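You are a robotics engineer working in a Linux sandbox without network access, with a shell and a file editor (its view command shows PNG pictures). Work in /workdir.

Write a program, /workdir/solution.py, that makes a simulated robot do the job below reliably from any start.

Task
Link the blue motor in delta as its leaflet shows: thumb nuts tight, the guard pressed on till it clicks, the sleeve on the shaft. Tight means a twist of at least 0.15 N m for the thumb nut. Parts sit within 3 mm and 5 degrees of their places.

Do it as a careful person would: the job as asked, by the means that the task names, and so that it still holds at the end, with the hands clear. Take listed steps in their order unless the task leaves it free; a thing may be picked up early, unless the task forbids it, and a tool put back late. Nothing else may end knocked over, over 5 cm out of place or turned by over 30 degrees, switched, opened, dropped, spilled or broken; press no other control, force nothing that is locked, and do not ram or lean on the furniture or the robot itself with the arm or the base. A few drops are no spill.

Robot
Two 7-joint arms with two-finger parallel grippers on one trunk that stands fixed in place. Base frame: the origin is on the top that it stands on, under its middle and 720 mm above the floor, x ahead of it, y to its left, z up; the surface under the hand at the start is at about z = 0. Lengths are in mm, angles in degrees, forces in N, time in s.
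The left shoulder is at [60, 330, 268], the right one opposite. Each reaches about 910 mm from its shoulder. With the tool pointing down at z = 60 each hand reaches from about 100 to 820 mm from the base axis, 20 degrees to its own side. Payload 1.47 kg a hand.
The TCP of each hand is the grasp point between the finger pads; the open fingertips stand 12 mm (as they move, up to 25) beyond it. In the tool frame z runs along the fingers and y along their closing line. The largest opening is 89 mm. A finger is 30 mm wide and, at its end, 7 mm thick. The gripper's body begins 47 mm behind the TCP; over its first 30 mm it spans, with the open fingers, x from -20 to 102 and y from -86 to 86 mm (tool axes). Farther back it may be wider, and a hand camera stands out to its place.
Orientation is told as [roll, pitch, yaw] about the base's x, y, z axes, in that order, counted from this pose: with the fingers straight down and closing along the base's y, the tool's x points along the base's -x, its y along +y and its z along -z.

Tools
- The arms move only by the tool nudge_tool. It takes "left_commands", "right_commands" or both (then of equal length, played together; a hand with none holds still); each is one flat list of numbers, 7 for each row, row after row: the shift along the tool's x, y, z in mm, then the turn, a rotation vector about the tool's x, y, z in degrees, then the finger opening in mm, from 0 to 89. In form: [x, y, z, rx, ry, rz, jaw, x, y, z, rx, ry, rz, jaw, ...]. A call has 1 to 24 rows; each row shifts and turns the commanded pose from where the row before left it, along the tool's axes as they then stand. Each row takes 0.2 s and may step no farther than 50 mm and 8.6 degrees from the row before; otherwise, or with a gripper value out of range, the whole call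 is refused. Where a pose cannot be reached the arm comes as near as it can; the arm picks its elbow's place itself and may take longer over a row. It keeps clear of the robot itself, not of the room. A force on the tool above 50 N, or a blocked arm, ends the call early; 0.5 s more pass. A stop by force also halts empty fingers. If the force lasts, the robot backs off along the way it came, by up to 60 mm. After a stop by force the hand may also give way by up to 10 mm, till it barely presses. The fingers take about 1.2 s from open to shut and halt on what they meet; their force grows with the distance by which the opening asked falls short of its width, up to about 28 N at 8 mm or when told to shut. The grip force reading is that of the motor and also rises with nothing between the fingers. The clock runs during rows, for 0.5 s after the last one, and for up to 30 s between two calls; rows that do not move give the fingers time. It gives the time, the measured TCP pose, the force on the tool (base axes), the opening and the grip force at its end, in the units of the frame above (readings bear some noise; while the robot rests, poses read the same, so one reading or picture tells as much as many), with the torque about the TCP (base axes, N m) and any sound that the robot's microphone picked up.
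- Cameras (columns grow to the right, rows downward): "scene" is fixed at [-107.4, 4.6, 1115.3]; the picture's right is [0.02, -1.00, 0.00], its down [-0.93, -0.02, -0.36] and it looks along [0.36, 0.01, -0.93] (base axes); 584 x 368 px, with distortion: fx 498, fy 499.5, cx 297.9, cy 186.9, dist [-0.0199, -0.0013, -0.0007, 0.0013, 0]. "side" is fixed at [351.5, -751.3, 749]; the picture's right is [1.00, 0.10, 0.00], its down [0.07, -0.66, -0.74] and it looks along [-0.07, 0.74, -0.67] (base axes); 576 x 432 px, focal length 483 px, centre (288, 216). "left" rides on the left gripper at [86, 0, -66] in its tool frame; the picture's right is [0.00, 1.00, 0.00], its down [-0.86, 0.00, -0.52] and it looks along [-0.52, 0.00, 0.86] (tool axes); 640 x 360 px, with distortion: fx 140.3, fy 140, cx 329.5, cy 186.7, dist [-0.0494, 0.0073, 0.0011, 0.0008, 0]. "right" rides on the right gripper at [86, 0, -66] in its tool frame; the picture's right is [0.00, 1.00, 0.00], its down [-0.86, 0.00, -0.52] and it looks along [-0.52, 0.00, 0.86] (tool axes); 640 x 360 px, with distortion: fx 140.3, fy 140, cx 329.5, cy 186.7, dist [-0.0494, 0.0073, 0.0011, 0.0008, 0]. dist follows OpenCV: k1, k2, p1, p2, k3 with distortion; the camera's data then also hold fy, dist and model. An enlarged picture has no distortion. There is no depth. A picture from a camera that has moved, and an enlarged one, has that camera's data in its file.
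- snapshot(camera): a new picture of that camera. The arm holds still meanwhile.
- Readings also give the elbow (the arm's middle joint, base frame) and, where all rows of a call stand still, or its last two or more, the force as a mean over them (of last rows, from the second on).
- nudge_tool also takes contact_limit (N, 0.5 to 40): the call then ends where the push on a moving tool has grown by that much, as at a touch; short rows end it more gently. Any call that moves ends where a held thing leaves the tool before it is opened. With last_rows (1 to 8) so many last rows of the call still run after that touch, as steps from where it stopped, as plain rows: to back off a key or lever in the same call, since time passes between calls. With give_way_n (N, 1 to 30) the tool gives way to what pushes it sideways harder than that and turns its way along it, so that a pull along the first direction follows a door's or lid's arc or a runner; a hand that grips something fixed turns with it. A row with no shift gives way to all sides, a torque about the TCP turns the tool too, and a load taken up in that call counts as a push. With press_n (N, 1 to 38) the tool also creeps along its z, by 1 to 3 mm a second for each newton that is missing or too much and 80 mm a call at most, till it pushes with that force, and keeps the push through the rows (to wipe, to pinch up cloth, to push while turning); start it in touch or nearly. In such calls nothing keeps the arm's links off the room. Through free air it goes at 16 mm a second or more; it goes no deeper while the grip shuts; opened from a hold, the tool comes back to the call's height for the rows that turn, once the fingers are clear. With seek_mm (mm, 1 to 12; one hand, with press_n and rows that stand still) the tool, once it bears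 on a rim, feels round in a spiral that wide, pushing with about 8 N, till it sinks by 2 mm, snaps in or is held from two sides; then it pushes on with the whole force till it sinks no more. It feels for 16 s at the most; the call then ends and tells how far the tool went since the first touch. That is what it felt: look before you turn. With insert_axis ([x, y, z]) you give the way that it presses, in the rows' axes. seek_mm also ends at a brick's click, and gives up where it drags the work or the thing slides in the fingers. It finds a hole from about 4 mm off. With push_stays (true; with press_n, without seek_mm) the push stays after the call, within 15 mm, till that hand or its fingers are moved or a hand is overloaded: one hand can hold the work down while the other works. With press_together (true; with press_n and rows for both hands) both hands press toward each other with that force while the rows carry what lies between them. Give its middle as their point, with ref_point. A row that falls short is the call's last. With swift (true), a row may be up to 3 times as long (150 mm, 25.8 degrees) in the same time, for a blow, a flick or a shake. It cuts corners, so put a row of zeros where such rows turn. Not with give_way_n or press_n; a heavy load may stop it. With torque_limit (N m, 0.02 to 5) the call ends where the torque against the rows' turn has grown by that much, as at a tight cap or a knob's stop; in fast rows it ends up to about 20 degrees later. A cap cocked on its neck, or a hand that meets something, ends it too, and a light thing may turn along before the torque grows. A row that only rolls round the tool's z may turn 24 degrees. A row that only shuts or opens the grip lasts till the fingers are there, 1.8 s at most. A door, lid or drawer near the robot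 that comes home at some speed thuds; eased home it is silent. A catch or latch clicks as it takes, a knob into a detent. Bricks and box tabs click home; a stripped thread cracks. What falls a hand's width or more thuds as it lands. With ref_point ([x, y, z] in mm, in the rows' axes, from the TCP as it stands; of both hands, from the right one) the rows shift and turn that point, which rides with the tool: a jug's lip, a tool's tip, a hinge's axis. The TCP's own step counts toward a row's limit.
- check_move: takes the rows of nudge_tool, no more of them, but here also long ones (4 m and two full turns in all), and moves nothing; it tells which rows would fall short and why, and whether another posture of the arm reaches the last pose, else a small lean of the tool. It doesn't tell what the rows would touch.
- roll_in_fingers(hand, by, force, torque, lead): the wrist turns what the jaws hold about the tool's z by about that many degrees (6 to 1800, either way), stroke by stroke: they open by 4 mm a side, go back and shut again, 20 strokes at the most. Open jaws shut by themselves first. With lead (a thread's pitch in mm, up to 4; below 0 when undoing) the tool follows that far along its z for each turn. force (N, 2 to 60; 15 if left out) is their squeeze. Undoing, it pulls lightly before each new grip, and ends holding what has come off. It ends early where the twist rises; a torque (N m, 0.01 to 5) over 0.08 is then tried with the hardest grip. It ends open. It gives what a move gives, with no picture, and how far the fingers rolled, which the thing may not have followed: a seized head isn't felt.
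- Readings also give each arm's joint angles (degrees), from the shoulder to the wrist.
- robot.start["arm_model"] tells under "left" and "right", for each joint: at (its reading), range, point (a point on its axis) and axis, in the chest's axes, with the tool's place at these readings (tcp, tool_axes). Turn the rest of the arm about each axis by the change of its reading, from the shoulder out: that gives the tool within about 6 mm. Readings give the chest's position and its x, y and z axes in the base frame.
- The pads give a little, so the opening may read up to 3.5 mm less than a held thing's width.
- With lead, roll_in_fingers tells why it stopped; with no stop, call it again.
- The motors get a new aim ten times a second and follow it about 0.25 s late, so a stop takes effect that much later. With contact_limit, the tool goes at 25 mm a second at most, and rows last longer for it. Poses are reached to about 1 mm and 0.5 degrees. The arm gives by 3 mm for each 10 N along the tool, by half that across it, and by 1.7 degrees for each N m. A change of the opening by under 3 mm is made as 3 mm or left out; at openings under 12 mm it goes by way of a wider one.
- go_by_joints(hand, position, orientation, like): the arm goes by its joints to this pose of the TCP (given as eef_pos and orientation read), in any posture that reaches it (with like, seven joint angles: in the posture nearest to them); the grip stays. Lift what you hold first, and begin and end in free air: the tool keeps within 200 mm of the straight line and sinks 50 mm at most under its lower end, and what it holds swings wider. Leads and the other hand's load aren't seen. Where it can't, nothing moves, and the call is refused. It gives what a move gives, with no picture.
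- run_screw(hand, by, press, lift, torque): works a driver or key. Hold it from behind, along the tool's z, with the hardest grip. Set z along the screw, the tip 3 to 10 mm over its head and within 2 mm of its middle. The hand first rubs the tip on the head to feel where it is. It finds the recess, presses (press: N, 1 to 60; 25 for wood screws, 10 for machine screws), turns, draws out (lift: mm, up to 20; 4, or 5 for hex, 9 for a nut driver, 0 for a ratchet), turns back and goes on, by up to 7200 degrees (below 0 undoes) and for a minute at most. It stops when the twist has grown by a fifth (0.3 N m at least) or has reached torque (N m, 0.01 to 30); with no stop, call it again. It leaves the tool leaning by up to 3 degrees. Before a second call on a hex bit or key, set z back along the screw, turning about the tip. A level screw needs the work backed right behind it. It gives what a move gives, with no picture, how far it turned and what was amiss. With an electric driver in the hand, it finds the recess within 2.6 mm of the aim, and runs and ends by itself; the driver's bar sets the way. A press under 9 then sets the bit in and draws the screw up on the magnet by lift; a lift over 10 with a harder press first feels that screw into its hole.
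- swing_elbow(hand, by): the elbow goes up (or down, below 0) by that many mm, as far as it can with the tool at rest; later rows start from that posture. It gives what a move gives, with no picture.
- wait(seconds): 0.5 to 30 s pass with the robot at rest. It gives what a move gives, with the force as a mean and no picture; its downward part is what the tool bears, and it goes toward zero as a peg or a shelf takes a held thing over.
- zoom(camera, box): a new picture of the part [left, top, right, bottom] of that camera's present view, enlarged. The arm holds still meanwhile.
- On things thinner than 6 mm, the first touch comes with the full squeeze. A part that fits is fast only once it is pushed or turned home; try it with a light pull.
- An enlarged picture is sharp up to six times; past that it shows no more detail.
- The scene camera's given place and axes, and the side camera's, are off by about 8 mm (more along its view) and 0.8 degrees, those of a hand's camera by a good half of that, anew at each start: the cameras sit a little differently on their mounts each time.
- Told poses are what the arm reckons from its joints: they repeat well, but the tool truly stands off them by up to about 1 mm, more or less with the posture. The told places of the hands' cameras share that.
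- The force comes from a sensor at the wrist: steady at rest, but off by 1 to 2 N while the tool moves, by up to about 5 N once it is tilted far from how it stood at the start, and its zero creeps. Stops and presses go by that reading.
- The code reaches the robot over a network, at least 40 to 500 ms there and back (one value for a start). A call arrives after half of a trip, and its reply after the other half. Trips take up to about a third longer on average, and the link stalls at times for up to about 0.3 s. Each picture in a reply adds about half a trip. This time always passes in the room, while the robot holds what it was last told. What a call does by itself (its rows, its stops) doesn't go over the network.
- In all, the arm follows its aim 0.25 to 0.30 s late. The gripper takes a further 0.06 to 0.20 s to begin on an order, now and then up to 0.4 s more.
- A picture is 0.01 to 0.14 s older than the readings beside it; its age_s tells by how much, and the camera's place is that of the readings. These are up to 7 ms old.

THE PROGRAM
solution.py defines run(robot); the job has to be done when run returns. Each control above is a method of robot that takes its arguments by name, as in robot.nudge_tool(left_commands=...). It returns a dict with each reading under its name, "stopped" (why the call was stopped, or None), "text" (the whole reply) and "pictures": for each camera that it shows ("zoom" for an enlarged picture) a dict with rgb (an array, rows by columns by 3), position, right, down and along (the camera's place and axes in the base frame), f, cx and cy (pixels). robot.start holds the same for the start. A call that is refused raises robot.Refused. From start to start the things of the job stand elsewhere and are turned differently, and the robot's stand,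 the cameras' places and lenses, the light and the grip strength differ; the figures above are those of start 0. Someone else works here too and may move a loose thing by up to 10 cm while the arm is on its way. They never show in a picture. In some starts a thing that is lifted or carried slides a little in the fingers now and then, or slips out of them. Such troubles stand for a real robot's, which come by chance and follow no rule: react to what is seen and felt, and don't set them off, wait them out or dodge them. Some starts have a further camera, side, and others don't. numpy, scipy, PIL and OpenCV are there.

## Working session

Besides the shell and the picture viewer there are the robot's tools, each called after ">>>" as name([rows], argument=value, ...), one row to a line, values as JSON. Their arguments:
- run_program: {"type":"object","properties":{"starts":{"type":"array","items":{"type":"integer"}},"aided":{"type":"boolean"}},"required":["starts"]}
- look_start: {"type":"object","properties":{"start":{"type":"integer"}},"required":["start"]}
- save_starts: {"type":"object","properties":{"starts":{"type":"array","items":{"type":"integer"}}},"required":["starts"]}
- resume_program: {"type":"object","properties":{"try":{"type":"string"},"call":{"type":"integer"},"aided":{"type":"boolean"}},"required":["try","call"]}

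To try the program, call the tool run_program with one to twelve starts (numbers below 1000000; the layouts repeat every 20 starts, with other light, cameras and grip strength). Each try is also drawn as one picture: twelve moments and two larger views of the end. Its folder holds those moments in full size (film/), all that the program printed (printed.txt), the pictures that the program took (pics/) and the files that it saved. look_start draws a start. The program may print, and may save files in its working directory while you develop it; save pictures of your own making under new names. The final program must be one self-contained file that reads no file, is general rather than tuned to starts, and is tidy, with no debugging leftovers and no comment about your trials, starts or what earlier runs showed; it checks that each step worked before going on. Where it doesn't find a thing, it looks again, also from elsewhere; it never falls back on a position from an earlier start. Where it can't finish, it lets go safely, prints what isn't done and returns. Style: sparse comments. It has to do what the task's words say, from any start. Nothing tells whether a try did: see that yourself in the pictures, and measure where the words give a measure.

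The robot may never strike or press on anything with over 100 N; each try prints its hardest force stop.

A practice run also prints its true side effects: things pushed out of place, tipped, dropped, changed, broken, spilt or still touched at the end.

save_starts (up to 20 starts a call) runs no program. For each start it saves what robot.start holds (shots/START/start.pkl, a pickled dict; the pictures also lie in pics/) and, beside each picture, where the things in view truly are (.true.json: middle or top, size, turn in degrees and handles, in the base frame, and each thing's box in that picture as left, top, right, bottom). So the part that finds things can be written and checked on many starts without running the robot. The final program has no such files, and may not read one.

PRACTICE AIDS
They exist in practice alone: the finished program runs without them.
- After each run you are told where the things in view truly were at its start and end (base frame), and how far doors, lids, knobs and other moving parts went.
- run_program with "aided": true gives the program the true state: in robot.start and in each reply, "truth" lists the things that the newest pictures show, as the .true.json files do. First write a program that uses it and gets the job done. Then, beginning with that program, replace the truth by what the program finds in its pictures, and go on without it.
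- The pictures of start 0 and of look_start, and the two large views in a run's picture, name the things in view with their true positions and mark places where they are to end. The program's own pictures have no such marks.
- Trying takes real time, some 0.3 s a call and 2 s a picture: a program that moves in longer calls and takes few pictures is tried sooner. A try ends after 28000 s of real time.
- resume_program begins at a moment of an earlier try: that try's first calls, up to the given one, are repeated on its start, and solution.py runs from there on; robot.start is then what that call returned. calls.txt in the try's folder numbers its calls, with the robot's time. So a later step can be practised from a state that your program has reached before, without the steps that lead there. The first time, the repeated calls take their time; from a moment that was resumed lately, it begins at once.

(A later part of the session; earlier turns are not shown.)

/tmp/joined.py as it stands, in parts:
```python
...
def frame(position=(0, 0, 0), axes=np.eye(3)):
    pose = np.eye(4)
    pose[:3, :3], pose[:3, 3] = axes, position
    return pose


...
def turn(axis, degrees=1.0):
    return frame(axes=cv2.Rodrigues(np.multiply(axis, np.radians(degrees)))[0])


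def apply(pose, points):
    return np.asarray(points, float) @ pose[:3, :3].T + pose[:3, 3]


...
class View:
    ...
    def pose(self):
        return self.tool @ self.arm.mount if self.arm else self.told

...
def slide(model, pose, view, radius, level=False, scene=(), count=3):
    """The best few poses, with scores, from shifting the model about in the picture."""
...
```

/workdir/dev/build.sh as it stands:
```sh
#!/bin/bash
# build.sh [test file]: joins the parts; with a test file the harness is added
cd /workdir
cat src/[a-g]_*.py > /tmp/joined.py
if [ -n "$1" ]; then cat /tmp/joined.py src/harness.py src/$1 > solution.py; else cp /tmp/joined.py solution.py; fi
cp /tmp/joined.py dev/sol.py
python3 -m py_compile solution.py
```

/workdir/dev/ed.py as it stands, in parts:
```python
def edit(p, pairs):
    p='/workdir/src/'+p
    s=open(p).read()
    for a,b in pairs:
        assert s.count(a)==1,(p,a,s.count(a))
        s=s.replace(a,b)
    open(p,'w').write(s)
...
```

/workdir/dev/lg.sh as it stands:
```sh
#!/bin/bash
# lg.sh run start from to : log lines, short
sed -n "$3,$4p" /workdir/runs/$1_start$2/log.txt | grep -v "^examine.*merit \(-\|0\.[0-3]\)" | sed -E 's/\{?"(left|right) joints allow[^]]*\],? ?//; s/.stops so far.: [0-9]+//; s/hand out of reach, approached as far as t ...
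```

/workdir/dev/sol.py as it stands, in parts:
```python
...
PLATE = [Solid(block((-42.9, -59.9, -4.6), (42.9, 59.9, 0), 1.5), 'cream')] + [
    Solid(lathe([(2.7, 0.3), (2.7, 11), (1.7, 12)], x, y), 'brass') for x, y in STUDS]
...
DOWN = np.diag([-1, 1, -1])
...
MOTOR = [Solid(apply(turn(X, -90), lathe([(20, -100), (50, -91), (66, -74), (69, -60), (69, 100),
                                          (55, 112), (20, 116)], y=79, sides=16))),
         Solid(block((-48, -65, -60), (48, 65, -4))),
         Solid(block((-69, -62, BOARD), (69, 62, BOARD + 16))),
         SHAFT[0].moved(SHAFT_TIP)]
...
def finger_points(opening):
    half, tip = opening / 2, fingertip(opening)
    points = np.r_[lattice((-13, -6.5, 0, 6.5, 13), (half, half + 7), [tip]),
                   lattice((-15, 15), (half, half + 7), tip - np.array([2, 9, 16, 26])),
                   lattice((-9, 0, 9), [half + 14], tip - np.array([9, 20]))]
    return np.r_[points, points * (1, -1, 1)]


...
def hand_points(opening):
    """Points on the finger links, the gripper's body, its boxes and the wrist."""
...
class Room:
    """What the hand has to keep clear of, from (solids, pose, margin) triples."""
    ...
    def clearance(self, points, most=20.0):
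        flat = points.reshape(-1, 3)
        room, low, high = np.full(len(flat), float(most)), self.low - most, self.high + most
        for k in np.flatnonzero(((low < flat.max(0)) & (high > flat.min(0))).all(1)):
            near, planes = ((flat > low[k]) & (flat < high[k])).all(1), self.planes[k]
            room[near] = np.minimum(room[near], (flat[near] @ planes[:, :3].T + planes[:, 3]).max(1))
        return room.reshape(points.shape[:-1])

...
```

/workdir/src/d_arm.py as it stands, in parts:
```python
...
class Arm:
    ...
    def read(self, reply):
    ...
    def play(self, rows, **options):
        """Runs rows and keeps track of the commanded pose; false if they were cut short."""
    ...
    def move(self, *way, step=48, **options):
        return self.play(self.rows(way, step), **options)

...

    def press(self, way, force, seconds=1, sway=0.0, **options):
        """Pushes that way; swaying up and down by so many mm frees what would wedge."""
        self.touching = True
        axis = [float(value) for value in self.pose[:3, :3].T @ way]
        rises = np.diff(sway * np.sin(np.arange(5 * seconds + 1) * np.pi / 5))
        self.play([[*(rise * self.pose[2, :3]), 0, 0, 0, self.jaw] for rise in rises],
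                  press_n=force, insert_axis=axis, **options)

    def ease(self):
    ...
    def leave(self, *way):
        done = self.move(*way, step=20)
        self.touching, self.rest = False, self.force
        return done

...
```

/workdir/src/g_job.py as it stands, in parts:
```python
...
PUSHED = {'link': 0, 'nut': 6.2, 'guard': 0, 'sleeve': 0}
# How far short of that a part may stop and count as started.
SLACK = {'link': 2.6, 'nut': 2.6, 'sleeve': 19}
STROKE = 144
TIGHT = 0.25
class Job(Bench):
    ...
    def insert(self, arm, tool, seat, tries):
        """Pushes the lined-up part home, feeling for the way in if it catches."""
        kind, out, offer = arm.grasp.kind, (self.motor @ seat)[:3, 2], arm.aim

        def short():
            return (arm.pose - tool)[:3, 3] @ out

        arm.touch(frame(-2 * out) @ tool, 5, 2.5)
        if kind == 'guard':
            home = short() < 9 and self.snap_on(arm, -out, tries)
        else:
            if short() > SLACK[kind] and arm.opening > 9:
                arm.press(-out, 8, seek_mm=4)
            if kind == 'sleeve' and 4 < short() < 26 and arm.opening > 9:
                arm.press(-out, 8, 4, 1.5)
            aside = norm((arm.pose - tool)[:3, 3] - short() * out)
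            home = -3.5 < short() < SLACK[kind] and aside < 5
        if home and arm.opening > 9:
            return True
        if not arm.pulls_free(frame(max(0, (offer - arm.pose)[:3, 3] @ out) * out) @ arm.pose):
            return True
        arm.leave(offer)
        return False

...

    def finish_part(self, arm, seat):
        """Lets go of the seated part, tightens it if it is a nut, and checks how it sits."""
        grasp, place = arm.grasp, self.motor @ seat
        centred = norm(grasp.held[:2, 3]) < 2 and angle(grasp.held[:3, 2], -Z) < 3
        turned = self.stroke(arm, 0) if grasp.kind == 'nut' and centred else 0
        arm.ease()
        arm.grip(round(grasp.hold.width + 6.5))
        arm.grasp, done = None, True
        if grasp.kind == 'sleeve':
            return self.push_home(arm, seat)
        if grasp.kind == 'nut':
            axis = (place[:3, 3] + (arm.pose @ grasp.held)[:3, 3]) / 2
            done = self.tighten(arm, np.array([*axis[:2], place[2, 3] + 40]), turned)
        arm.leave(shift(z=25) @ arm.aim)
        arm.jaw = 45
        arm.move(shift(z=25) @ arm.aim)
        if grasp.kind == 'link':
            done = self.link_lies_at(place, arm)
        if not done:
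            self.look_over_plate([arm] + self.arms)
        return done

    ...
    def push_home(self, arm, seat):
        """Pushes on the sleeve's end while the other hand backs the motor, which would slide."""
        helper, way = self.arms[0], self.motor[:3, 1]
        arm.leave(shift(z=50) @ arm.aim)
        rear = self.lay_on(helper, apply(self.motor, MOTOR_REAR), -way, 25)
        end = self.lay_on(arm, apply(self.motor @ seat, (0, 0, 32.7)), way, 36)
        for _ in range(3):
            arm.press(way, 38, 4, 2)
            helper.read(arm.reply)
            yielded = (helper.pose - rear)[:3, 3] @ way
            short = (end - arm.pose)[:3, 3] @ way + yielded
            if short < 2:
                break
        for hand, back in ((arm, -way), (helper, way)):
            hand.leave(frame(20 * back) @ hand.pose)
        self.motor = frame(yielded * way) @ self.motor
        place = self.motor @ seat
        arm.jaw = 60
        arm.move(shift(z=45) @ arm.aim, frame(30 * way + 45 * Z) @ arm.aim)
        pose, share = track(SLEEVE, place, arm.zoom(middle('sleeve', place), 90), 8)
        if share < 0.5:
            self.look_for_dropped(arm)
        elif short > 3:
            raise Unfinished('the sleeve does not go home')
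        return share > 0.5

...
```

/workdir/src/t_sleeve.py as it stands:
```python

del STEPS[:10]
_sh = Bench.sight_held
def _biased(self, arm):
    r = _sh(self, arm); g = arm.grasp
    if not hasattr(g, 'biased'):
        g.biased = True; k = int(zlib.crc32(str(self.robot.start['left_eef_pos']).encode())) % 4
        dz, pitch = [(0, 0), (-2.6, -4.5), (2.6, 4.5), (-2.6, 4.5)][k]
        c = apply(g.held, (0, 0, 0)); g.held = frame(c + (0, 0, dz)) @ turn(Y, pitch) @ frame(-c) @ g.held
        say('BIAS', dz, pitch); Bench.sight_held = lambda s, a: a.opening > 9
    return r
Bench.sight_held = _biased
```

View /workdir/runs/023_start2/film.png

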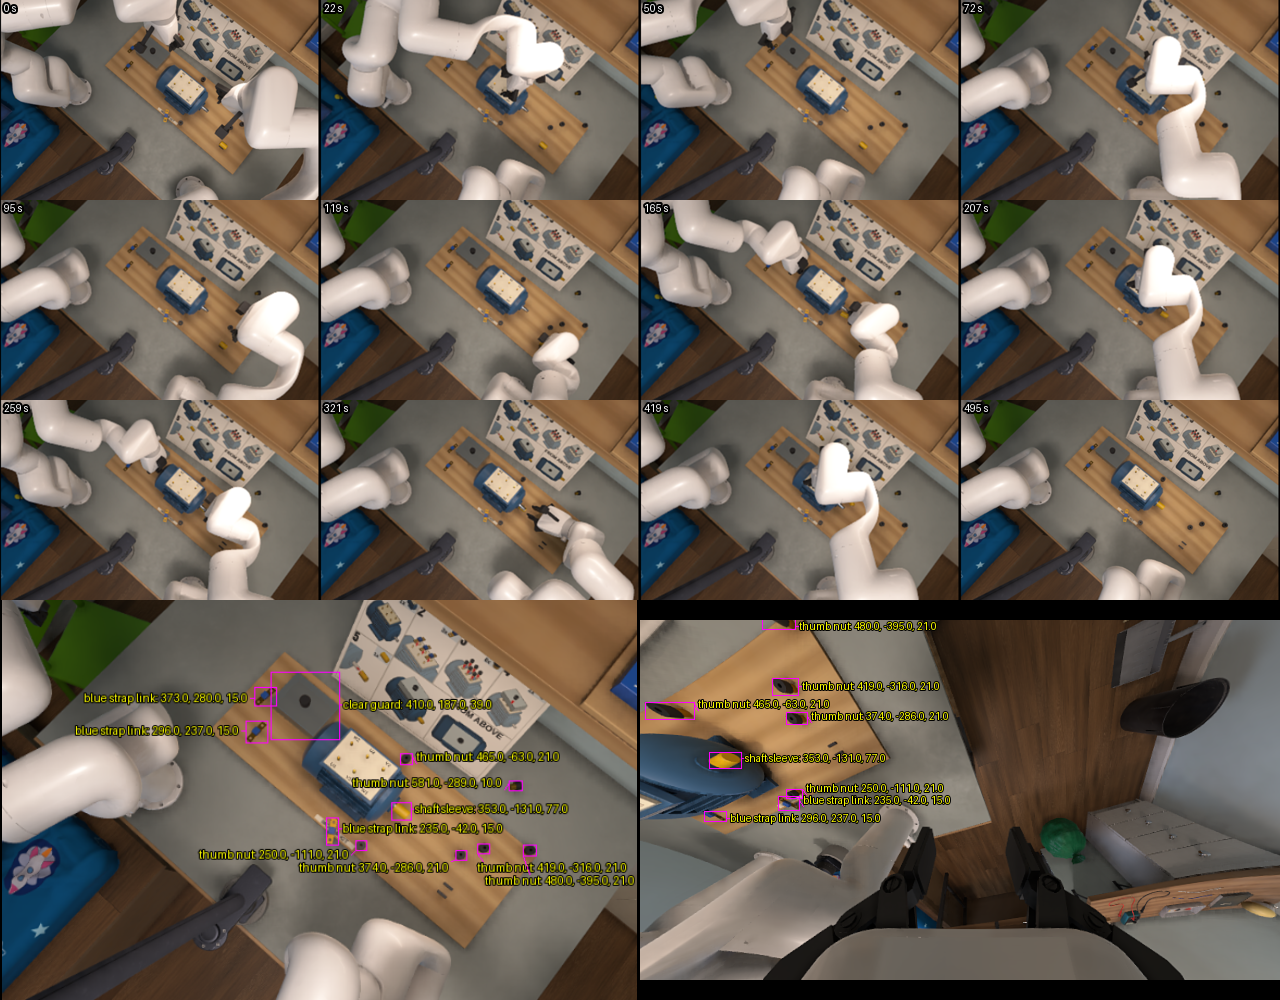

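```bash
cd /workdir; cp -r src src_bak_0030; cat dev/ed.py; cd dev; python3 - <<'E'
from ed import *
edit('d_arm.py',[('''    def press(self, way, force, seconds=1, sway=0.0, **options):
        """Pushes that way; swaying up and down by so many mm frees what would wedge."""
        self.touching = True
        axis = [float(value) for value in self.pose[:3, :3].T @ way]
        rises = np.diff(sway * np.sin(np.arange(5 * seconds + 1) * np.pi / 5))
        self.play([[*(rise * self.pose[2, :3]), 0, 0, 0, self.jaw] for rise in rises],
                  press_n=force, insert_axis=axis, **options)
''','''    def press(self, way, force, seconds=1, rock=0.0, pivot=0 * Z, **options):
        """Pushes that way, rocking to and fro by so many degrees about the pivot meanwhile."""
        self.touching = True
        axis = [float(value) for value in self.pose[:3, :3].T @ way]
        turns = np.diff(rock * np.sin(np.linspace(0, 2 * np.pi, 5 * seconds + 1)))
        self.play([[*(pivot - apply(turn(Y, by), pivot)), 0, by, 0, self.jaw] for by in turns],
                  press_n=force, insert_axis=axis, **options)
''')])
edit('g_job.py',[('''# How far short of that a part may stop and count as started.
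SLACK = {'link': 2.6, 'nut': 2.6, 'sleeve': 19}
''','''# How far short of that a link or nut may stop and count as being on its studs.
SLACK = 2.6
'''),
('''        else:
            if short() > SLACK[kind] and arm.opening > 9:
                arm.press(-out, 8, seek_mm=4)
            if kind == 'sleeve' and 4 < short() < 26 and arm.opening > 9:
                arm.press(-out, 8, 4, 1.5)
            aside = norm((arm.pose - tool)[:3, 3] - short() * out)
            home = -3.5 < short() < SLACK[kind] and aside < 5
''','''        elif kind == 'sleeve':
            home = self.slide_on(arm, -out, short)
        else:
            if short() > SLACK and arm.opening > 9:
                arm.press(-out, 8, seek_mm=4)
            aside = norm((arm.pose - tool)[:3, 3] - short() * out)
            home = -3.5 < short() < SLACK and aside < 5
'''),
('''    def finish_part(self''','''    def slide_on(self, arm, way, short):
        """Feels for the shaft if the sleeve is caught on its end, and rocks it where it wedges."""
        if short() > 22 and arm.opening > 9:
            arm.press(way, 8, seek_mm=4)
        for _ in range(3):
            if 4 < short() < 26 and arm.opening > 9:
                arm.press(way, 8, 4, 5, apply(arm.grasp.held, 12 * Z))
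        return -4 < short() < 6

    def finish_part(self'''),
('''            arm.press(way, 38, 4, 2)
''','''            arm.press(way, 38, 4)
'''),
('''        for hand, back in ((arm, -way), (helper, way)):
            hand.leave(frame(20 * back) @ hand.pose)
        self.motor = frame(yielded * way) @ self.motor
        place = self.motor @ seat
''','''        arm.leave(frame(-20 * way) @ arm.pose)
        helper.read(arm.reply)
        helper.move(frame(way * min(0, (rear - helper.pose)[:3, 3] @ way)) @ helper.aim, step=1)
        helper.leave(frame(20 * way) @ helper.pose)
        place = self.motor @ seat
'''),
('''        """Pushes on the sleeve's end while the other hand backs the motor, which would slide."""''','''        """Pushes on the sleeve's end while the other hand backs the motor and keeps its place."""''')
])
E
cd ..; sed -i 's/\[(0, 0), (-2.6, -4.5), (2.6, 4.5), (-2.6, 4.5)\]/[(2.8, -6), (-2.8, -6), (2.8, 6), (-2.8, 6)]/' src/t_sleeve.py; dev/build.sh t_sleeve.py
```

```text
def edit(p, pairs):
    p='/workdir/src/'+p
    s=open(p).read()
    for a,b in pairs:
        assert s.count(a)==1,(p,a,s.count(a))
        s=s.replace(a,b)
    open(p,'w').write(s)
def between(p,a,b,new):
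    p='/workdir/src/'+p
    s=open(p).read(); assert s.count(a)==1,(a,s.count(a))
    i=s.index(a); j=s.index(b,i+1) if b else len(s)
    open(p,'w').write(s[:i]+new+s[j:])
```

>>> run_program(starts=[0,1,2,7,8,11], aided=true)

```text
start 0: the program ran to its end; ended at 179 s after 191 calls; force stops 0; side effects: none; picture: runs/024_start0/film.png
truly, at the start (base frame, mm): blue strap link middle [236.0, -18.0, 15.0], turned -163.0 degrees; blue strap link middle [370.0, 404.0, 15.0], turned 176.0 degrees; blue strap link middle [296.0, 335.0, 15.0], turned -90.0 degrees; shaft sleeve middle [296.0, -212.0, 21.0], turned 89.0 degrees; thumb nut middle [232.0, 81.0, 21.0], turned -162.0 degrees; thumb nut middle [401.0, -308.0, 21.0], turned -60.0 degrees; thumb nut middle [503.0, -328.0, 12.0], turned -35.0 degrees; thumb nut middle [483.0, -156.0, 21.0], turned 115.0 degrees; thumb nut middle [360.0, -128.0, 21.0], turned -82.0 degrees; thumb nut middle [333.0, -317.0, 21.0], turned -107.0 degrees; clear guard middle [410.0, 285.0, 39.0], turned -90.0 degrees; blue motor middle [353.0, 52.0, 89.0], turned -90.0 degrees; motor kit board middle [358.0, 50.0, 7.0], turned -90.0 degrees; motor leaflet middle [616.0, 54.0, 133.0], turned -92.0 degrees
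truly, at the end (base frame, mm): blue strap link middle [236.0, -18.0, 15.0], turned -163.0 degrees; blue strap link middle [370.0, 404.0, 15.0], turned 176.0 degrees; blue strap link middle [296.0, 335.0, 15.0], turned -90.0 degrees; shaft sleeve middle [354.0, -56.0, 77.0], turned 0.0 degrees; thumb nut middle [232.0, 81.0, 21.0], turned -162.0 degrees; thumb nut middle [401.0, -308.0, 21.0], turned -60.0 degrees; thumb nut middle [503.0, -328.0, 12.0], turned -35.0 degrees; thumb nut middle [483.0, -156.0, 21.0], turned 115.0 degrees; thumb nut middle [360.0, -128.0, 21.0], turned -82.0 degrees; thumb nut middle [333.0, -317.0, 21.0], turned -107.0 degrees; clear guard middle [410.0, 285.0, 39.0], turned -90.0 degrees
Done: the motor is linked in delta, with guard and sleeve on.

start 1: the program ran to its end; ended at 168 s after 189 calls; force stops 0; side effects: none; picture: runs/024_start1/film.png
truly, at the start (base frame, mm): blue strap link middle [242.0, 0.0, 15.0], turned -124.0 degrees; blue strap link middle [379.0, 351.0, 15.0], turned 82.0 degrees; blue strap link middle [296.0, 285.0, 15.0], turned -90.0 degrees; shaft sleeve middle [296.0, -262.0, 21.0], turned 87.0 degrees; thumb nut middle [457.0, -295.0, 21.0], turned 113.0 degrees; thumb nut middle [371.0, -369.0, 21.0], turned 164.0 degrees; thumb nut middle [326.0, -157.0, 21.0], turned 127.0 degrees; thumb nut middle [476.0, 15.0, 21.0], turned 79.0 degrees; thumb nut middle [346.0, -271.0, 21.0], turned 175.0 degrees; thumb nut middle [428.0, -369.0, 21.0], turned 30.0 degrees; clear guard middle [452.0, 244.0, 39.0], turned -105.0 degrees; blue motor middle [353.0, 2.0, 89.0], turned -90.0 degrees; motor kit board middle [358.0, 0.0, 7.0], turned -90.0 degrees; motor leaflet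 middle [620.0, -61.0, 133.0], turned -90.0 degrees
truly, at the end (base frame, mm): blue strap link middle [242.0, 0.0, 15.0], turned -124.0 degrees; blue strap link middle [379.0, 351.0, 15.0], turned 82.0 degrees; blue strap link middle [296.0, 285.0, 15.0], turned -90.0 degrees; shaft sleeve middle [354.0, -107.0, 77.0], turned 0.0 degrees; thumb nut middle [457.0, -295.0, 21.0], turned 113.0 degrees; thumb nut middle [371.0, -369.0, 21.0], turned 164.0 degrees; thumb nut middle [326.0, -157.0, 21.0], turned 127.0 degrees; thumb nut middle [476.0, 15.0, 21.0], turned 79.0 degrees; thumb nut middle [346.0, -271.0, 21.0], turned 175.0 degrees; thumb nut middle [428.0, -369.0, 21.0], turned 30.0 degrees; clear guard middle [452.0, 244.0, 39.0], turned -105.0 degrees
Done: the motor is linked in delta, with guard and sleeve on.

start 2: the program ran to its end; ended at 187 s after 192 calls; force stops 0; side effects: none; picture: runs/024_start2/film.png
truly, at the start (base frame, mm): blue strap link middle [235.0, -44.0, 15.0], turned 118.0 degrees; blue strap link middle [373.0, 278.0, 15.0], turned -96.0 degrees; blue strap link middle [296.0, 235.0, 15.0], turned -90.0 degrees; shaft sleeve middle [296.0, -312.0, 21.0], turned 86.0 degrees; thumb nut middle [250.0, -113.0, 21.0], turned 12.0 degrees; thumb nut middle [581.0, -289.0, 10.0], turned 53.0 degrees; thumb nut middle [419.0, -318.0, 21.0], turned 95.0 degrees; thumb nut middle [465.0, -65.0, 21.0], turned 155.0 degrees; thumb nut middle [374.0, -288.0, 21.0], turned 103.0 degrees; thumb nut middle [480.0, -397.0, 21.0], turned -16.0 degrees; clear guard middle [410.0, 185.0, 39.0], turned -90.0 degrees; blue motor middle [353.0, -48.0, 89.0], turned -90.0 degrees; spares board middle [422.0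, -300.0, 705.0], turned -90.0 degrees; links middle [430.0, -222.0, 717.0], turned 0.0 degrees; motor leaflet middle [621.0, -7.0, 133.0], turned -87.0 degrees; motor kit board middle [358.0, -50.0, 7.0], turned -90.0 degrees
truly, at the end (base frame, mm): blue strap link middle [235.0, -44.0, 15.0], turned 118.0 degrees; blue strap link middle [373.0, 278.0, 15.0], turned -96.0 degrees; blue strap link middle [296.0, 235.0, 15.0], turned -90.0 degrees; shaft sleeve middle [353.0, -157.0, 77.0], turned 0.0 degrees; thumb nut middle [250.0, -113.0, 21.0], turned 12.0 degrees; thumb nut middle [581.0, -289.0, 10.0], turned 53.0 degrees; thumb nut middle [419.0, -318.0, 21.0], turned 95.0 degrees; thumb nut middle [465.0, -65.0, 21.0], turned 155.0 degrees; thumb nut middle [374.0, -288.0, 21.0], turned 103.0 degrees; thumb nut middle [480.0, -397.0, 21.0], turned -16.0 degrees; clear guard middle [410.0, 185.0, 39.0], turned -90.0 degrees
Done: the motor is linked in delta, with guard and sleeve on.

start 7: the program ran to its end; ended at 211 s after 189 calls; force stops 0; side effects: none; picture: runs/024_start7/film.png
truly, at the start (base frame, mm): blue strap link middle [172.0, 142.0, 13.0], turned 60.0 degrees; blue strap link middle [170.0, 223.0, 8.0], turned 180.0 degrees; blue strap link middle [203.0, 467.0, 15.0], turned 119.0 degrees; shaft sleeve middle [246.0, -163.0, 21.0], turned 86.0 degrees; thumb nut middle [429.0, -159.0, 21.0], turned -32.0 degrees; thumb nut middle [297.0, -88.0, 21.0], turned -122.0 degrees; thumb nut middle [297.0, -45.0, 21.0], turned 171.0 degrees; thumb nut middle [396.0, -90.0, 21.0], turned 74.0 degrees; thumb nut middle [338.0, -94.0, 21.0], turned 117.0 degrees; thumb nut middle [330.0, -227.0, 21.0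], turned 28.0 degrees; clear guard middle [376.0, 351.0, 39.0], turned 35.0 degrees; blue motor middle [303.0, 102.0, 89.0], turned -90.0 degrees; motor kit board middle [308.0, 100.0, 7.0], turned -90.0 degrees; motor leaflet middle [567.0, 115.0, 133.0], turned -90.0 degrees
truly, at the end (base frame, mm): blue strap link middle [172.0, 142.0, 13.0], turned 60.0 degrees; blue strap link middle [170.0, 223.0, 8.0], turned 180.0 degrees; blue strap link middle [203.0, 467.0, 15.0], turned 119.0 degrees; shaft sleeve middle [304.0, -5.0, 77.0], turned -180.0 degrees; thumb nut middle [429.0, -159.0, 21.0], turned -32.0 degrees; thumb nut middle [297.0, -88.0, 21.0], turned -122.0 degrees; thumb nut middle [297.0, -45.0, 21.0], turned 171.0 degrees; thumb nut middle [396.0, -90.0, 21.0], turned 74.0 degrees; thumb nut middle [338.0, -94.0, 21.0], turned 117.0 degrees; thumb nut middle [330.0, -227.0, 21.0], turned 28.0 degrees; clear guard middle [376.0, 351.0, 39.0], turned 35.0 degrees
Done: the motor is linked in delta, with guard and sleeve on.

start 8: the program ran to its end; ended at 215 s after 211 calls; force stops 1, the hardest at 60 N; side effects: none; picture: runs/024_start8/film.png
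truly, at the start (base frame, mm): blue strap link middle [254.0, 360.0, 15.0], turned -169.0 degrees; blue strap link middle [217.0, 229.0, 15.0], turned 7.0 degrees; blue strap link middle [196.0, 285.0, 15.0], turned -90.0 degrees; shaft sleeve middle [196.0, -263.0, 21.0], turned 88.0 degrees; thumb nut middle [371.0, -353.0, 21.0], turned -43.0 degrees; thumb nut middle [288.0, -399.0, 10.0], turned -9.0 degrees; thumb nut middle [241.0, -395.0, 10.0], turned -2.0 degrees; thumb nut middle [293.0, -165.0, 21.0], turned 144.0 degrees; thumb nut middle [325.0, -331.0, 21.0], turned -91.0 degrees; thumb nut middle [279.0, -249.0, 21.0], turned -70.0 degrees; clear guard middle [310.0, 235.0, 39.0], turned -90.0 degrees; blue motor middle [253.0, 2.0, 89.0], turned -90.0 degrees; motor leaflet middle [516.0, 22.0, 133.0], turned -86.0 degrees; motor kit board middle [258.0, 0.0, 7.0], turned -90.0 degrees
truly, at the end (base frame, mm): blue strap link middle [254.0, 360.0, 15.0], turned -169.0 degrees; blue strap link middle [217.0, 229.0, 15.0], turned 7.0 degrees; blue strap link middle [196.0, 285.0, 15.0], turned -90.0 degrees; shaft sleeve middle [252.0, -106.0, 77.0], turned -180.0 degrees; thumb nut middle [371.0, -353.0, 21.0], turned -43.0 degrees; thumb nut middle [288.0, -399.0, 10.0], turned -9.0 degrees; thumb nut middle [241.0, -395.0, 10.0], turned -2.0 degrees; thumb nut middle [293.0, -165.0, 21.0], turned 144.0 degrees; thumb nut middle [325.0, -331.0, 21.0], turned -91.0 degrees; thumb nut middle [279.0, -249.0, 21.0], turned -70.0 degrees; clear guard middle [310.0, 235.0, 39.0], turned -90.0 degrees
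Done: the motor is linked in delta, with guard and sleeve on.

start 11: the program ran to its end; ended at 255 s after 192 calls; force stops 0; side effects: none; picture: runs/024_start11/film.png
truly, at the start (base frame, mm): blue strap link middle [169.0, 73.0, 11.0], turned 27.0 degrees; blue strap link middle [256.0, 120.0, 15.0], turned 26.0 degrees; blue strap link middle [246.0, 235.0, 15.0], turned -90.0 degrees; shaft sleeve middle [246.0, -313.0, 21.0], turned 88.0 degrees; thumb nut middle [207.0, -77.0, 21.0], turned 77.0 degrees; thumb nut middle [275.0, -358.0, 21.0], turned 149.0 degrees; thumb nut middle [435.0, -313.0, 21.0], turned 91.0 degrees; thumb nut middle [383.0, -234.0, 21.0], turned -104.0 degrees; thumb nut middle [240.0, -220.0, 21.0], turned 113.0 degrees; thumb nut middle [181.0, -184.0, 21.0], turned 167.0 degrees; clear guard middle [387.0, 210.0, 39.0], turned -132.0 degrees; blue motor middle [303.0, -48.0, 89.0], turned -90.0 degrees; motor kit board middle [308.0, -50.0, 7.0], turned -90.0 degrees; motor leaflet middle [579.0, -59.0, 133.0], turned -91.0 degrees
truly, at the end (base frame, mm): blue strap link middle [168.0, 73.0, 11.0], turned 27.0 degrees; blue strap link middle [256.0, 120.0, 15.0], turned 26.0 degrees; blue strap link middle [246.0, 235.0, 15.0], turned -90.0 degrees; shaft sleeve middle [302.0, -156.0, 77.0], turned 0.0 degrees; thumb nut middle [207.0, -77.0, 21.0], turned 77.0 degrees; thumb nut middle [275.0, -358.0, 21.0], turned 149.0 degrees; thumb nut middle [435.0, -313.0, 21.0], turned 91.0 degrees; thumb nut middle [383.0, -234.0, 21.0], turned -104.0 degrees; thumb nut middle [240.0, -220.0, 21.0], turned 113.0 degrees; thumb nut middle [181.0, -184.0, 21.0], turned 167.0 degrees; clear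 guard middle [387.0, 210.0, 39.0], turned -132.0 degrees
Done: the motor is linked in delta, with guard and sleeve on.
```

```bash
cd /workdir; for s in 0 1 2 7 8 11; do echo "== $s"; grep -E "BIAS|insert|lay_on|push_home|WARN|press_n" runs/024_start$s/log.txt | cut -c1-200 | head -40; done; grep -n "50 N\|above\|force stop" runs/024_start8/log.txt | cut -c1-400
```

```text
== 0
BIAS 2.8 6
  #154 t=135.3 r n=5 [353.4, -63.6, 98.2] [0.1, -0.4, 90.2] F [0.2, -1.0, -0.1] Tz -0.01 o 21.8 q 41 -2 1 143 1 39 131 ez 562 {'press_n': 8, 'seek_mm': 4} {'stopped': 'stopped in row 5 (right hand): i
insert -> True off [ 1.42  2.67 -1.03] load [ 0.3 -0.8  0.1]
lay_on -> touch at 0.5
lay_on -> touch at -1.3
  #172 t=160.0 r n=20 [353.0, -89.3, 96.6] [0.7, -13.6, 88.6] F [-1.8, -37.7, 11.2] Tz 0.06 o 0.0 q 35 -8 2 152 23 30 108 ez 565 {'press_n': 38}  ('L', [353.6, 199.9, 96.6], [-0.2, 14.6, 1.9])
push_home -> True [352.9  60.  156.2] z[0. 0. 1.] x-0.4 sleeve [ 2.  -1.7 -0.2] z[ 0.03 -0.    1.  ] x-2.3
== 1
BIAS -2.8 6
  #150 t=121.4 r n=5 [353.6, -132.8, 96.9] [0.7, -5.0, 90.0] F [-0.6, -0.1, -0.1] Tz -0.01 o 22.1 q 31 -10 1 153 8 36 116 ez 566 {'press_n': 8, 'seek_mm': 4} {'stopped': 'stopped in row 5 (right hand)
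  #151 t=126.0 r n=20 [353.7, -115.2, 97.5] [0.6, -5.5, 89.7] F [-2.2, -7.2, 5.7] Tz 0.03 o 22.1 q 32 -9 3 151 9 35 117 ez 566 {'press_n': 8}  
insert -> True off [0.31 0.77 3.76] load [-2.5 -7.2  5.8]
lay_on -> touch at 0.5
lay_on -> touch at -1.2
  #170 t=150.6 r n=20 [353.7, -139.0, 96.7] [0.6, -13.9, 88.7] F [-0.2, -38.3, 8.5] Tz 0.0 o 0.0 q 29 -13 -0 157 24 32 100 ez 565 {'press_n': 38}  ('L', [354.3, 150.2, 96.5], [-0.7, 13.5, 3.0])
push_home -> True [353.7   9.9 156.3] z[0. 0. 1.] x-0.1 sleeve [ 2.9 -0.6  1.2] z[-0. -0.  1.] x3.6
== 2
BIAS -2.8 -6
  #153 t=135.4 r n=5 [352.7, -179.8, 98.8] [0.2, 6.5, 89.4] F [0.5, -1.2, -0.3] Tz 0.01 o 22.1 q 28 -12 2 153 -8 43 126 ez 566 {'press_n': 8, 'seek_mm': 4} {'stopped': 'stopped in row 5 (right hand): 
  #154 t=140.1 r n=20 [352.7, -165.3, 96.8] [0.5, 6.6, 89.2] F [2.9, -2.5, -7.9] Tz -0.01 o 22.1 q 29 -10 3 151 -7 43 128 ez 566 {'press_n': 8}  
insert -> True off [-0.5  -2.47 -0.13] load [ 2.5 -2.6 -7.9]
lay_on -> touch at 0.4
lay_on -> touch at -1.3
  #173 t=167.0 r n=20 [353.3, -187.2, 95.6] [0.4, -13.8, 88.7] F [-1.5, -37.2, 6.3] Tz 0.05 o 0.0 q 21 -17 0 160 24 34 93 ez 564 {'press_n': 38}  ('L', [355.7, 102.3, 95.0], [-1.2, 17.3, 3.2])
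push_home -> True [353.9 -40.2 155. ] z[0. 0. 1.] x-0.4 sleeve [1.8 0.9 1.2] z[ 0.04 -0.    1.  ] x3.6
== 7
BIAS -2.8 6
  #149 t=149.3 r n=5 [302.5, -30.3, 101.2] [-0.5, -0.7, -90.0] F [-0.3, -2.0, -0.6] Tz 0.0 o 21.8 q 49 -3 2 144 0 40 -39 ez 564 {'press_n': 8, 'seek_mm': 4} {'stopped': 'stopped in row 5 (right hand):
  #150 t=154.1 r n=20 [302.3, -14.1, 99.3] [-0.6, -1.2, -90.1] F [0.3, -2.5, -6.4] Tz 0.01 o 21.8 q 50 -1 3 141 -0 41 -37 ez 562 {'press_n': 8}  
  #151 t=158.9 r n=20 [302.5, -9.6, 100.5] [-0.7, -1.8, -90.0] F [-0.3, -7.7, -1.7] Tz 0.09 o 21.8 q 49 0 4 140 -1 42 -36 ez 561 {'press_n': 8}  
insert -> True off [0.94 0.46 1.84] load [-0.3 -7.5 -1.6]
lay_on -> touch at 0.2
lay_on -> touch at -1.0
  #170 t=190.3 r n=20 [301.9, -40.8, 97.2] [0.7, -13.7, 88.8] F [-0.9, -37.2, 14.1] Tz 0.07 o 0.0 q 45 -9 3 154 23 27 119 ez 566 {'press_n': 38}  ('L', [302.5, 248.2, 96.7], [-0.3, 11.3, 0.9])
push_home -> True [301.8 109.9 156.3] z[0. 0. 1.] x-0.1 sleeve [ 1.7 -0.7 -1. ] z[ 0.04 -0.    1.  ] x0.7
== 8
BIAS -2.8 -6
  #171 t=161.3 r n=5 [252.5, -124.2, 99.0] [0.0, 18.8, 89.8] F [0.0, -1.3, -0.4] Tz 0.01 o 22.1 q 48 -12 6 152 -12 56 152 ez 566 {'press_n': 8, 'seek_mm': 4} {'stopped': 'stopped in row 5 (right hand)
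  #172 t=162.8 r n=20 [252.4, -119.9, 98.1] [0.1, 21.1, 89.9] F [-0.6, 0.8, -0.5] Tz -0.02 o 22.1 q 49 -9 7 149 -12 58 154 ez 566 {'press_n': 8} {'stopped': 'stopped in row 5 (right hand): the force o
  #173 t=167.5 r n=20 [252.6, -110.4, 98.2] [0.0, 21.0, 89.9] F [-0.1, -6.2, 1.3] Tz -0.02 o 22.1 q 48 -8 8 148 -12 58 154 ez 565 {'press_n': 8}  
insert -> True off [-0.2   2.68 -0.35] load [-0.6 -6.4  1.2]
lay_on -> touch at -0.3
lay_on -> touch at -1.0
  #191 t=194.8 r n=20 [252.2, -140.8, 96.1] [0.3, -13.7, 89.4] F [0.9, -37.1, 12.3] Tz -0.04 o 0.0 q 37 -34 3 174 23 34 112 ez 540 {'press_n': 38}  ('L', [252.6, 149.0, 96.1], [0.4, 12.8, 3.1])
push_home -> True [252.9   9.2 155.9] z[0. 0. 1.] x-0.0 sleeve [1.8 1.  0.6] z[ 0. -0.  1.] x1.1
== 11
BIAS -2.8 6
  #154 t=192.6 r n=5 [302.6, -184.3, 96.8] [-0.6, -4.6, 89.6] F [-0.1, 2.0, 0.1] Tz -0.07 o 21.6 q 29 -26 0 167 6 37 114 ez 554 {'press_n': 8, 'seek_mm': 4} {'stopped': 'stopped in row 5 (right hand):
  #155 t=197.6 r n=20 [302.8, -170.2, 97.5] [-0.4, -4.9, 89.6] F [-0.5, -1.5, 3.9] Tz 0.02 o 22.0 q 30 -25 2 165 8 37 116 ez 556 {'press_n': 8}  
insert -> True off [-0.53 -3.44  4.12] load [-0.6 -1.3  3.7]
lay_on -> touch at 0.7
lay_on -> touch at -1.5
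  #173 t=229.2 r n=20 [303.1, -188.7, 96.7] [0.4, -13.5, 89.2] F [-0.1, -36.7, 6.2] Tz 0.01 o 0.0 q 24 -28 0 169 22 36 98 ez 551 {'press_n': 38}  ('L', [302.3, 100.4, 97.0], [0.0, 15.5, 4.2])
push_home -> True [302.9 -39.9 156.4] z[0. 0. 1.] x0.2 sleeve [2.9 1.2 1.3] z[ 0.01 -0.    1.  ] x4.8
```

```bash
cd /workdir; n=$(grep -n BIAS runs/024_start8/log.txt | cut -d: -f1); dev/lg.sh 024 8 $((n-28)) $((n+26)) 420; cd dev; python3 - <<'E'
from sol import *
motor=frame((252.9,9.2,155.9))
for pos,ori in (([252.5,-124.2,99.0],[0,18.8,89.8]),([252.4,-119.9,98.1],[0.1,21.1,89.9]),([252.4,-117.9,98.1],[0.1,23.5,89.9]),([252.6,-110.4,98.2],[0,21,89.9])):
    T=frame(pos,Rotation.from_euler('xyz',ori,degrees=True).as_matrix()@DOWN)
    for nm,sol in (('motor',MOTOR[:3]),('plate',PLATE)):
        R=Room([(sol,motor,0)])
        c=R.clearance(apply(T,hand_points(22)),40); f=R.clearance(apply(T,finger_points(22)),40)
        print(nm, T[:3,2].round(2), c.min().round(1), hand_points(22)[c.argmin()], f.min().round(1))
E
```

```text
look_from -> link[253 360 15] guard[310 235 38] link[195 285 15] link[216 229 15] nut[370 -353 21] nut[292 -165 21] nut[324 -331 21] nut[278 -249 21] nut[287 -399 11] nut[240 -395 11] sleeve[194 -262 21]
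attempt ======== shaft sleeve t=103.5 real=164 cpu=38
  #138 t=122.8 r n=1 [252.3 -225.0 285.2] [0.4 0.3 90.2] F [0.0 0.4 -0.1] Tz 0.01 o 31.9 q 27 -53 1 148 1 85 118 ez 486   
REFUSED go_by_joints it found no way there; nothing moved
travel NO right [ 194.4 -261.8  102.4] z[ 0.   -0.21 -0.98] x-90.0
  #141 t=124.3 r n=1 [252.3 -225.0 285.2] [0.4 0.3 90.2] F [-0.2 0.4 -0.2] Tz 0.0 o 31.9 q 27 -53 1 148 1 85 118 ez 486   
  #142 t=128.0 r n=0 [194.9 -244.5 129.7] [-0.2 -34.9 -89.8] F [1.1 0.1 -0.3] Tz -0.08 o 31.9 q 55 -31 3 164 -17 78 -25 ez 546 {'like': '55 -31 4 164 -16 78 -25'}  
  #144 t=129.1 r n=1 [193.8 -245.0 100.9] [-0.1 -35.2 -90.0] F [0.5 0.1 -0.5] Tz -0.03 o 31.9 q 54 -26 4 166 -18 72 -22 ez 554   
approach -> True
examine -> #145 sleeve [ 195.6 -264.3   20.8] tilt 90 x87 merit 0.90
recheck -> True
  #148 t=131.9 r n=2 [192.7 -245.8 179.4] [0.0 -34.9 -90.0] F [1.0 0.0 -0.1] Tz -0.08 o 31.9 q 55 -38 4 159 -15 89 -28 ez 532   
  #149 t=136.5 r n=0 [200.6 -269.7 179.3] [5.0 5.9 90.8] F [0.3 0.4 0.0] Tz 0.01 o 31.9 q 81 -84 -39 165 -36 103 162 ez 338 {'like': '86 -87 -41 164 -38 106 166'}  
  #151 t=137.8 r n=2 [199.3 -269.3 105.0] [5.4 6.2 90.3] F [-0.1 0.2 0.2] Tz 0.01 o 31.9 q 72 -81 -51 175 -48 92 158 ez 348   
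approach -> True
examine -> #152 sleeve [ 195.1 -262.3   20.8] tilt 90 x-71 merit 0.90
recheck -> True
  #154 t=140.1 r n=1 [195.9 -262.0 101.4] [-0.3 12.0 89.4] F [0.1 0.1 -0.2] Tz 0.01 o 31.9 q 78 -75 -45 177 -47 89 167 ez 380   
approach -> True
pick right sleeve hold 0 [ 195.  -268.4   42.7] z[-0.   -0.21 -0.98] x-90.7
  #155 t=142.7 r n=5 [195.1 -267.4 56.0] [-0.1 11.9 89.5] F [0.2 -0.1 -0.1] Tz 0.0 o 31.9 q 76 -73 -59 181 -62 84 168 ez 381 {cl6}  
  #156 t=144.4 r n=5 [195.8 -268.3 42.9] [-0.1 11.9 89.4] F [0.1 0.3 -0.2] Tz 0.01 o 31.9 q 80 -77 -69 181 -71 88 172 ez 352 {cl6}  
  #157 t=145.9 r n=1 [195.8 -268.3 42.9] [-0.2 11.9 89.4] F [0.2 0.1 0.0] Tz 0.0 o 22.1 q 80 -77 -69 181 -71 88 172 ez 352   
  #158 t=147.4 r n=4 [194.8 -262.5 102.8] [-0.2 11.9 89.4] F [0.3 0.2 -0.4] Tz 0.0 o 22.1 q 86 -84 -51 176 -52 98 173 ez 333   
sight_held [-26.4  -0.   17. ] z[0.98 0.   0.21] x-0.0
sight_held -> #159 True [-26.4  -0.   17. ] z[0.98 0.   0.21] x-0.0 0.91
BIAS -2.8 -6
pick -> True
  #162 t=149.2 r n=2 [194.4 -262.1 179.6] [-0.1 12.0 89.4] F [0.2 0.3 -0.2] Tz 0.0 o 22.1 q 80 -76 -30 167 -32 99 164 ez 384   
  #163 t=151.1 r n=0 [252.7 -150.7 180.1] [-0.1 17.9 89.7] F [0.1 0.2 -0.3] Tz 0.01 o 22.1 q 50 -27 2 149 -10 72 146 ez 553 {'like': '53 -27 -1 149 -12 72 147'}  
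  #165 t=152.4 r n=2 [252.2 -151.6 128.8] [0.0 18.0 90.2] F [0.1 0.2 0.0] Tz 0.0 o 22.1 q 49 -21 3 154 -12 62 148 ez 560   
  #166 t=154.3 r n=1 [252.2 -151.4 98.5] [0.0 18.0 90.2] F [0.2 0.2 -0.1] Tz 0.0 o 22.1 q 48 -17 4 156 -12 55 149 ez 564 {cl8}  
sight_shaft -> #167 [252.9   9.2 155.9] z[0. 0. 1.] x-0.0 0.62
  #169 t=155.7 r n=1 [253.1 -150.3 98.6] [0.0 18.0 90.2] F [0.5 0.2 0.1] Tz -0.01 o 22.1 q 48 -17 4 156 -12 55 149 ez 564   
line_up -> [ 252.8 -113.1   98.5] z[-0.   -0.31 -0.95] x-90.0
  #170 t=157.6 r n=16 [252.3 -140.4 98.8] [0.1 17.9 90.1] F [0.0 -0.6 -0.1] Tz -0.01 o 22.1 q 48 -15 4 155 -12 55 150 ez 565 {cl5} {'stopped': ' 7 (right hand): force by as much as was asked; the commanded pose now l'} 
  #171 t=161.3 r n=5 [252.5 -124.2 99.0] [0.0 18.8 89.8] F [0.0 -1.3 -0.4] Tz 0.01 o 22.1 q 48 -12 6 152 -12 56 152 ez 566 {'press_n': 8 'seek_mm': 4} {'stopped': ' 5 (right hand): it sank and bears again or is held from two sides; the commanded pose is now t' 'the right tool went since the first touch': [0.3 16.1 0.1]} 
  #172 t=162.8 r n=20 [252.4 -119.9 98.1] [0.1 21.1 89.9] F [-0.6 0.8 -0.5] Tz -0.02 o 22.1 q 49 -9 7 149 -12 58 154 ez 566 {'press_n': 8} {'stopped': ' 5 (right hand): the force on the tool passed its limit at 60 N (the readings are from after the'} 
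  #173 t=167.5 r n=20 [252.6 -110.4 98.2] [0.0 21.0 89.9] F [-0.1 -6.2 1.3] Tz -0.02 o 22.1 q 48 -8 8 148 -12 58 154 ez 565 {'press_n': 8}  
insert -> True off [-0.2   2.68 -0.35] load [-0.6 -6.4  1.2]
  #174 t=169.0 r n=1 [252.7 -110.3 98.2] [0.1 21.0 89.9] F [0.3 -0.1 -0.3] Tz -0.02 o 28.3 q 48 -8 8 148 -12 58 154 ez 565   
  #175 t=170.5 r n=3 [252.0 -107.2 149.2] [0.1 20.9 89.9] F [0.7 0.3 -0.1] Tz -0.03 o 28.3 q 48 -14 9 144 -10 68 152 ez 565   
  #178 t=172.9 l n=1 [150.0 599.8 289.6] [-0.1 0.1 -159.8] F [-0.2 -0.5 0.3] Tz 0.01 o 0.0 q -72 -39 1 140 0 78 -52 ez 529   
  #179 t=175.4 l n=0 [333.2 404.6 188.8] [8.5 -1.0 -126.7] F [0.0 -0.3 0.2] Tz 0.0 o 0.0 q -18 -40 -3 159 7 57 30 ez 527 {'like': '-18 -40 -3 159 7 57 29'}  
  #180 t=177.9 l n=0 [252.7 169.8 96.0] [0.0 -14.9 -90.3] F [0.0 -0.3 0.3] Tz 0.01 o 0.0 q 36 -40 -5 177 16 36 109 ez 525 {'like': '37 -41 -7 177 14 36 111'}  
  #182 t=179.0 l n=1 [253.0 170.0 97.2] [0.0 -15.0 -89.8] F [-0.2 -0.4 0.1] Tz 0.02 o 0.0 q 36 -41 -5 177 16 36 110 ez 524   
  #183 t=181.8 l n=17 [253.2 145.2 96.5] [0.0 -14.9 -89.8] F [0.0 0.5 0.6] Tz 0.01 o 0.0 q 40 -36 -2 175 19 33 112 ez 537 {cl3.5} {'stopped': ' 11 (left hand): force by as much as was asked; the commanded pose now l'} 
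lay_on -> touch at -0.3
  #186 t=183.6 r n=1 [252.4 -106.9 180.1] [0.1 21.0 89.9] F [0.2 0.3 -0.6] Tz -0.02 o 0.0 q 48 -17 9 141 -9 74 150 ez 564   
  #187 t=185.3 r n=0 [252.9 -180.6 179.8] [0.1 -15.1 90.0] F [-0.9 0.4 -0.1] Tz -0.04 o 0.0 q 28 -54 -2 169 14 60 111 ez 481 {'like': '28 -55 -2 169 14 60 111'}  
  #189 t=186.6 r n=2 [252.4 -181.4 96.5] [0.2 -15.0 90.0] F [-0.6 0.0 -0.1] Tz -0.03 o 0.0 q 31 -42 -2 178 19 39 105 ez 520   
  #190 t=190.1 r n=21 [253.2 -145.8 95.8] [0.0 -14.9 90.1] F [0.0 -0.7 0.1] Tz -0.01 o 0.0 q 37 -35 1 175 23 34 109 ez 537 {cl3.5} {'stopped': ' 14 (right hand): force by as much as was asked; the commanded pose now '} 
lay_on -> touch at -1.0
motor [-0.   -0.32 -0.95] 7.0 [-55. -16. -82.] 18.8
plate [-0.   -0.32 -0.95] 3.0 [-55. -16. -82.] 40.0
motor [-0.   -0.36 -0.93] 2.9 [-55. -16. -82.] 14.7
plate [-0.   -0.36 -0.93] -1.1 [-55. -16. -82.] 40.0
motor [-0.   -0.4  -0.92] -0.6 [-55. -16. -82.] 12.9
plate [-0.   -0.4  -0.92] -0.1 [-55.  16. -82.] 40.0
motor [-0.   -0.36 -0.93] 1.5 [-20.   0. -48.] 5.2
plate [-0.   -0.36 -0.93] -0.9 [-55. -16. -82.] 40.0
```

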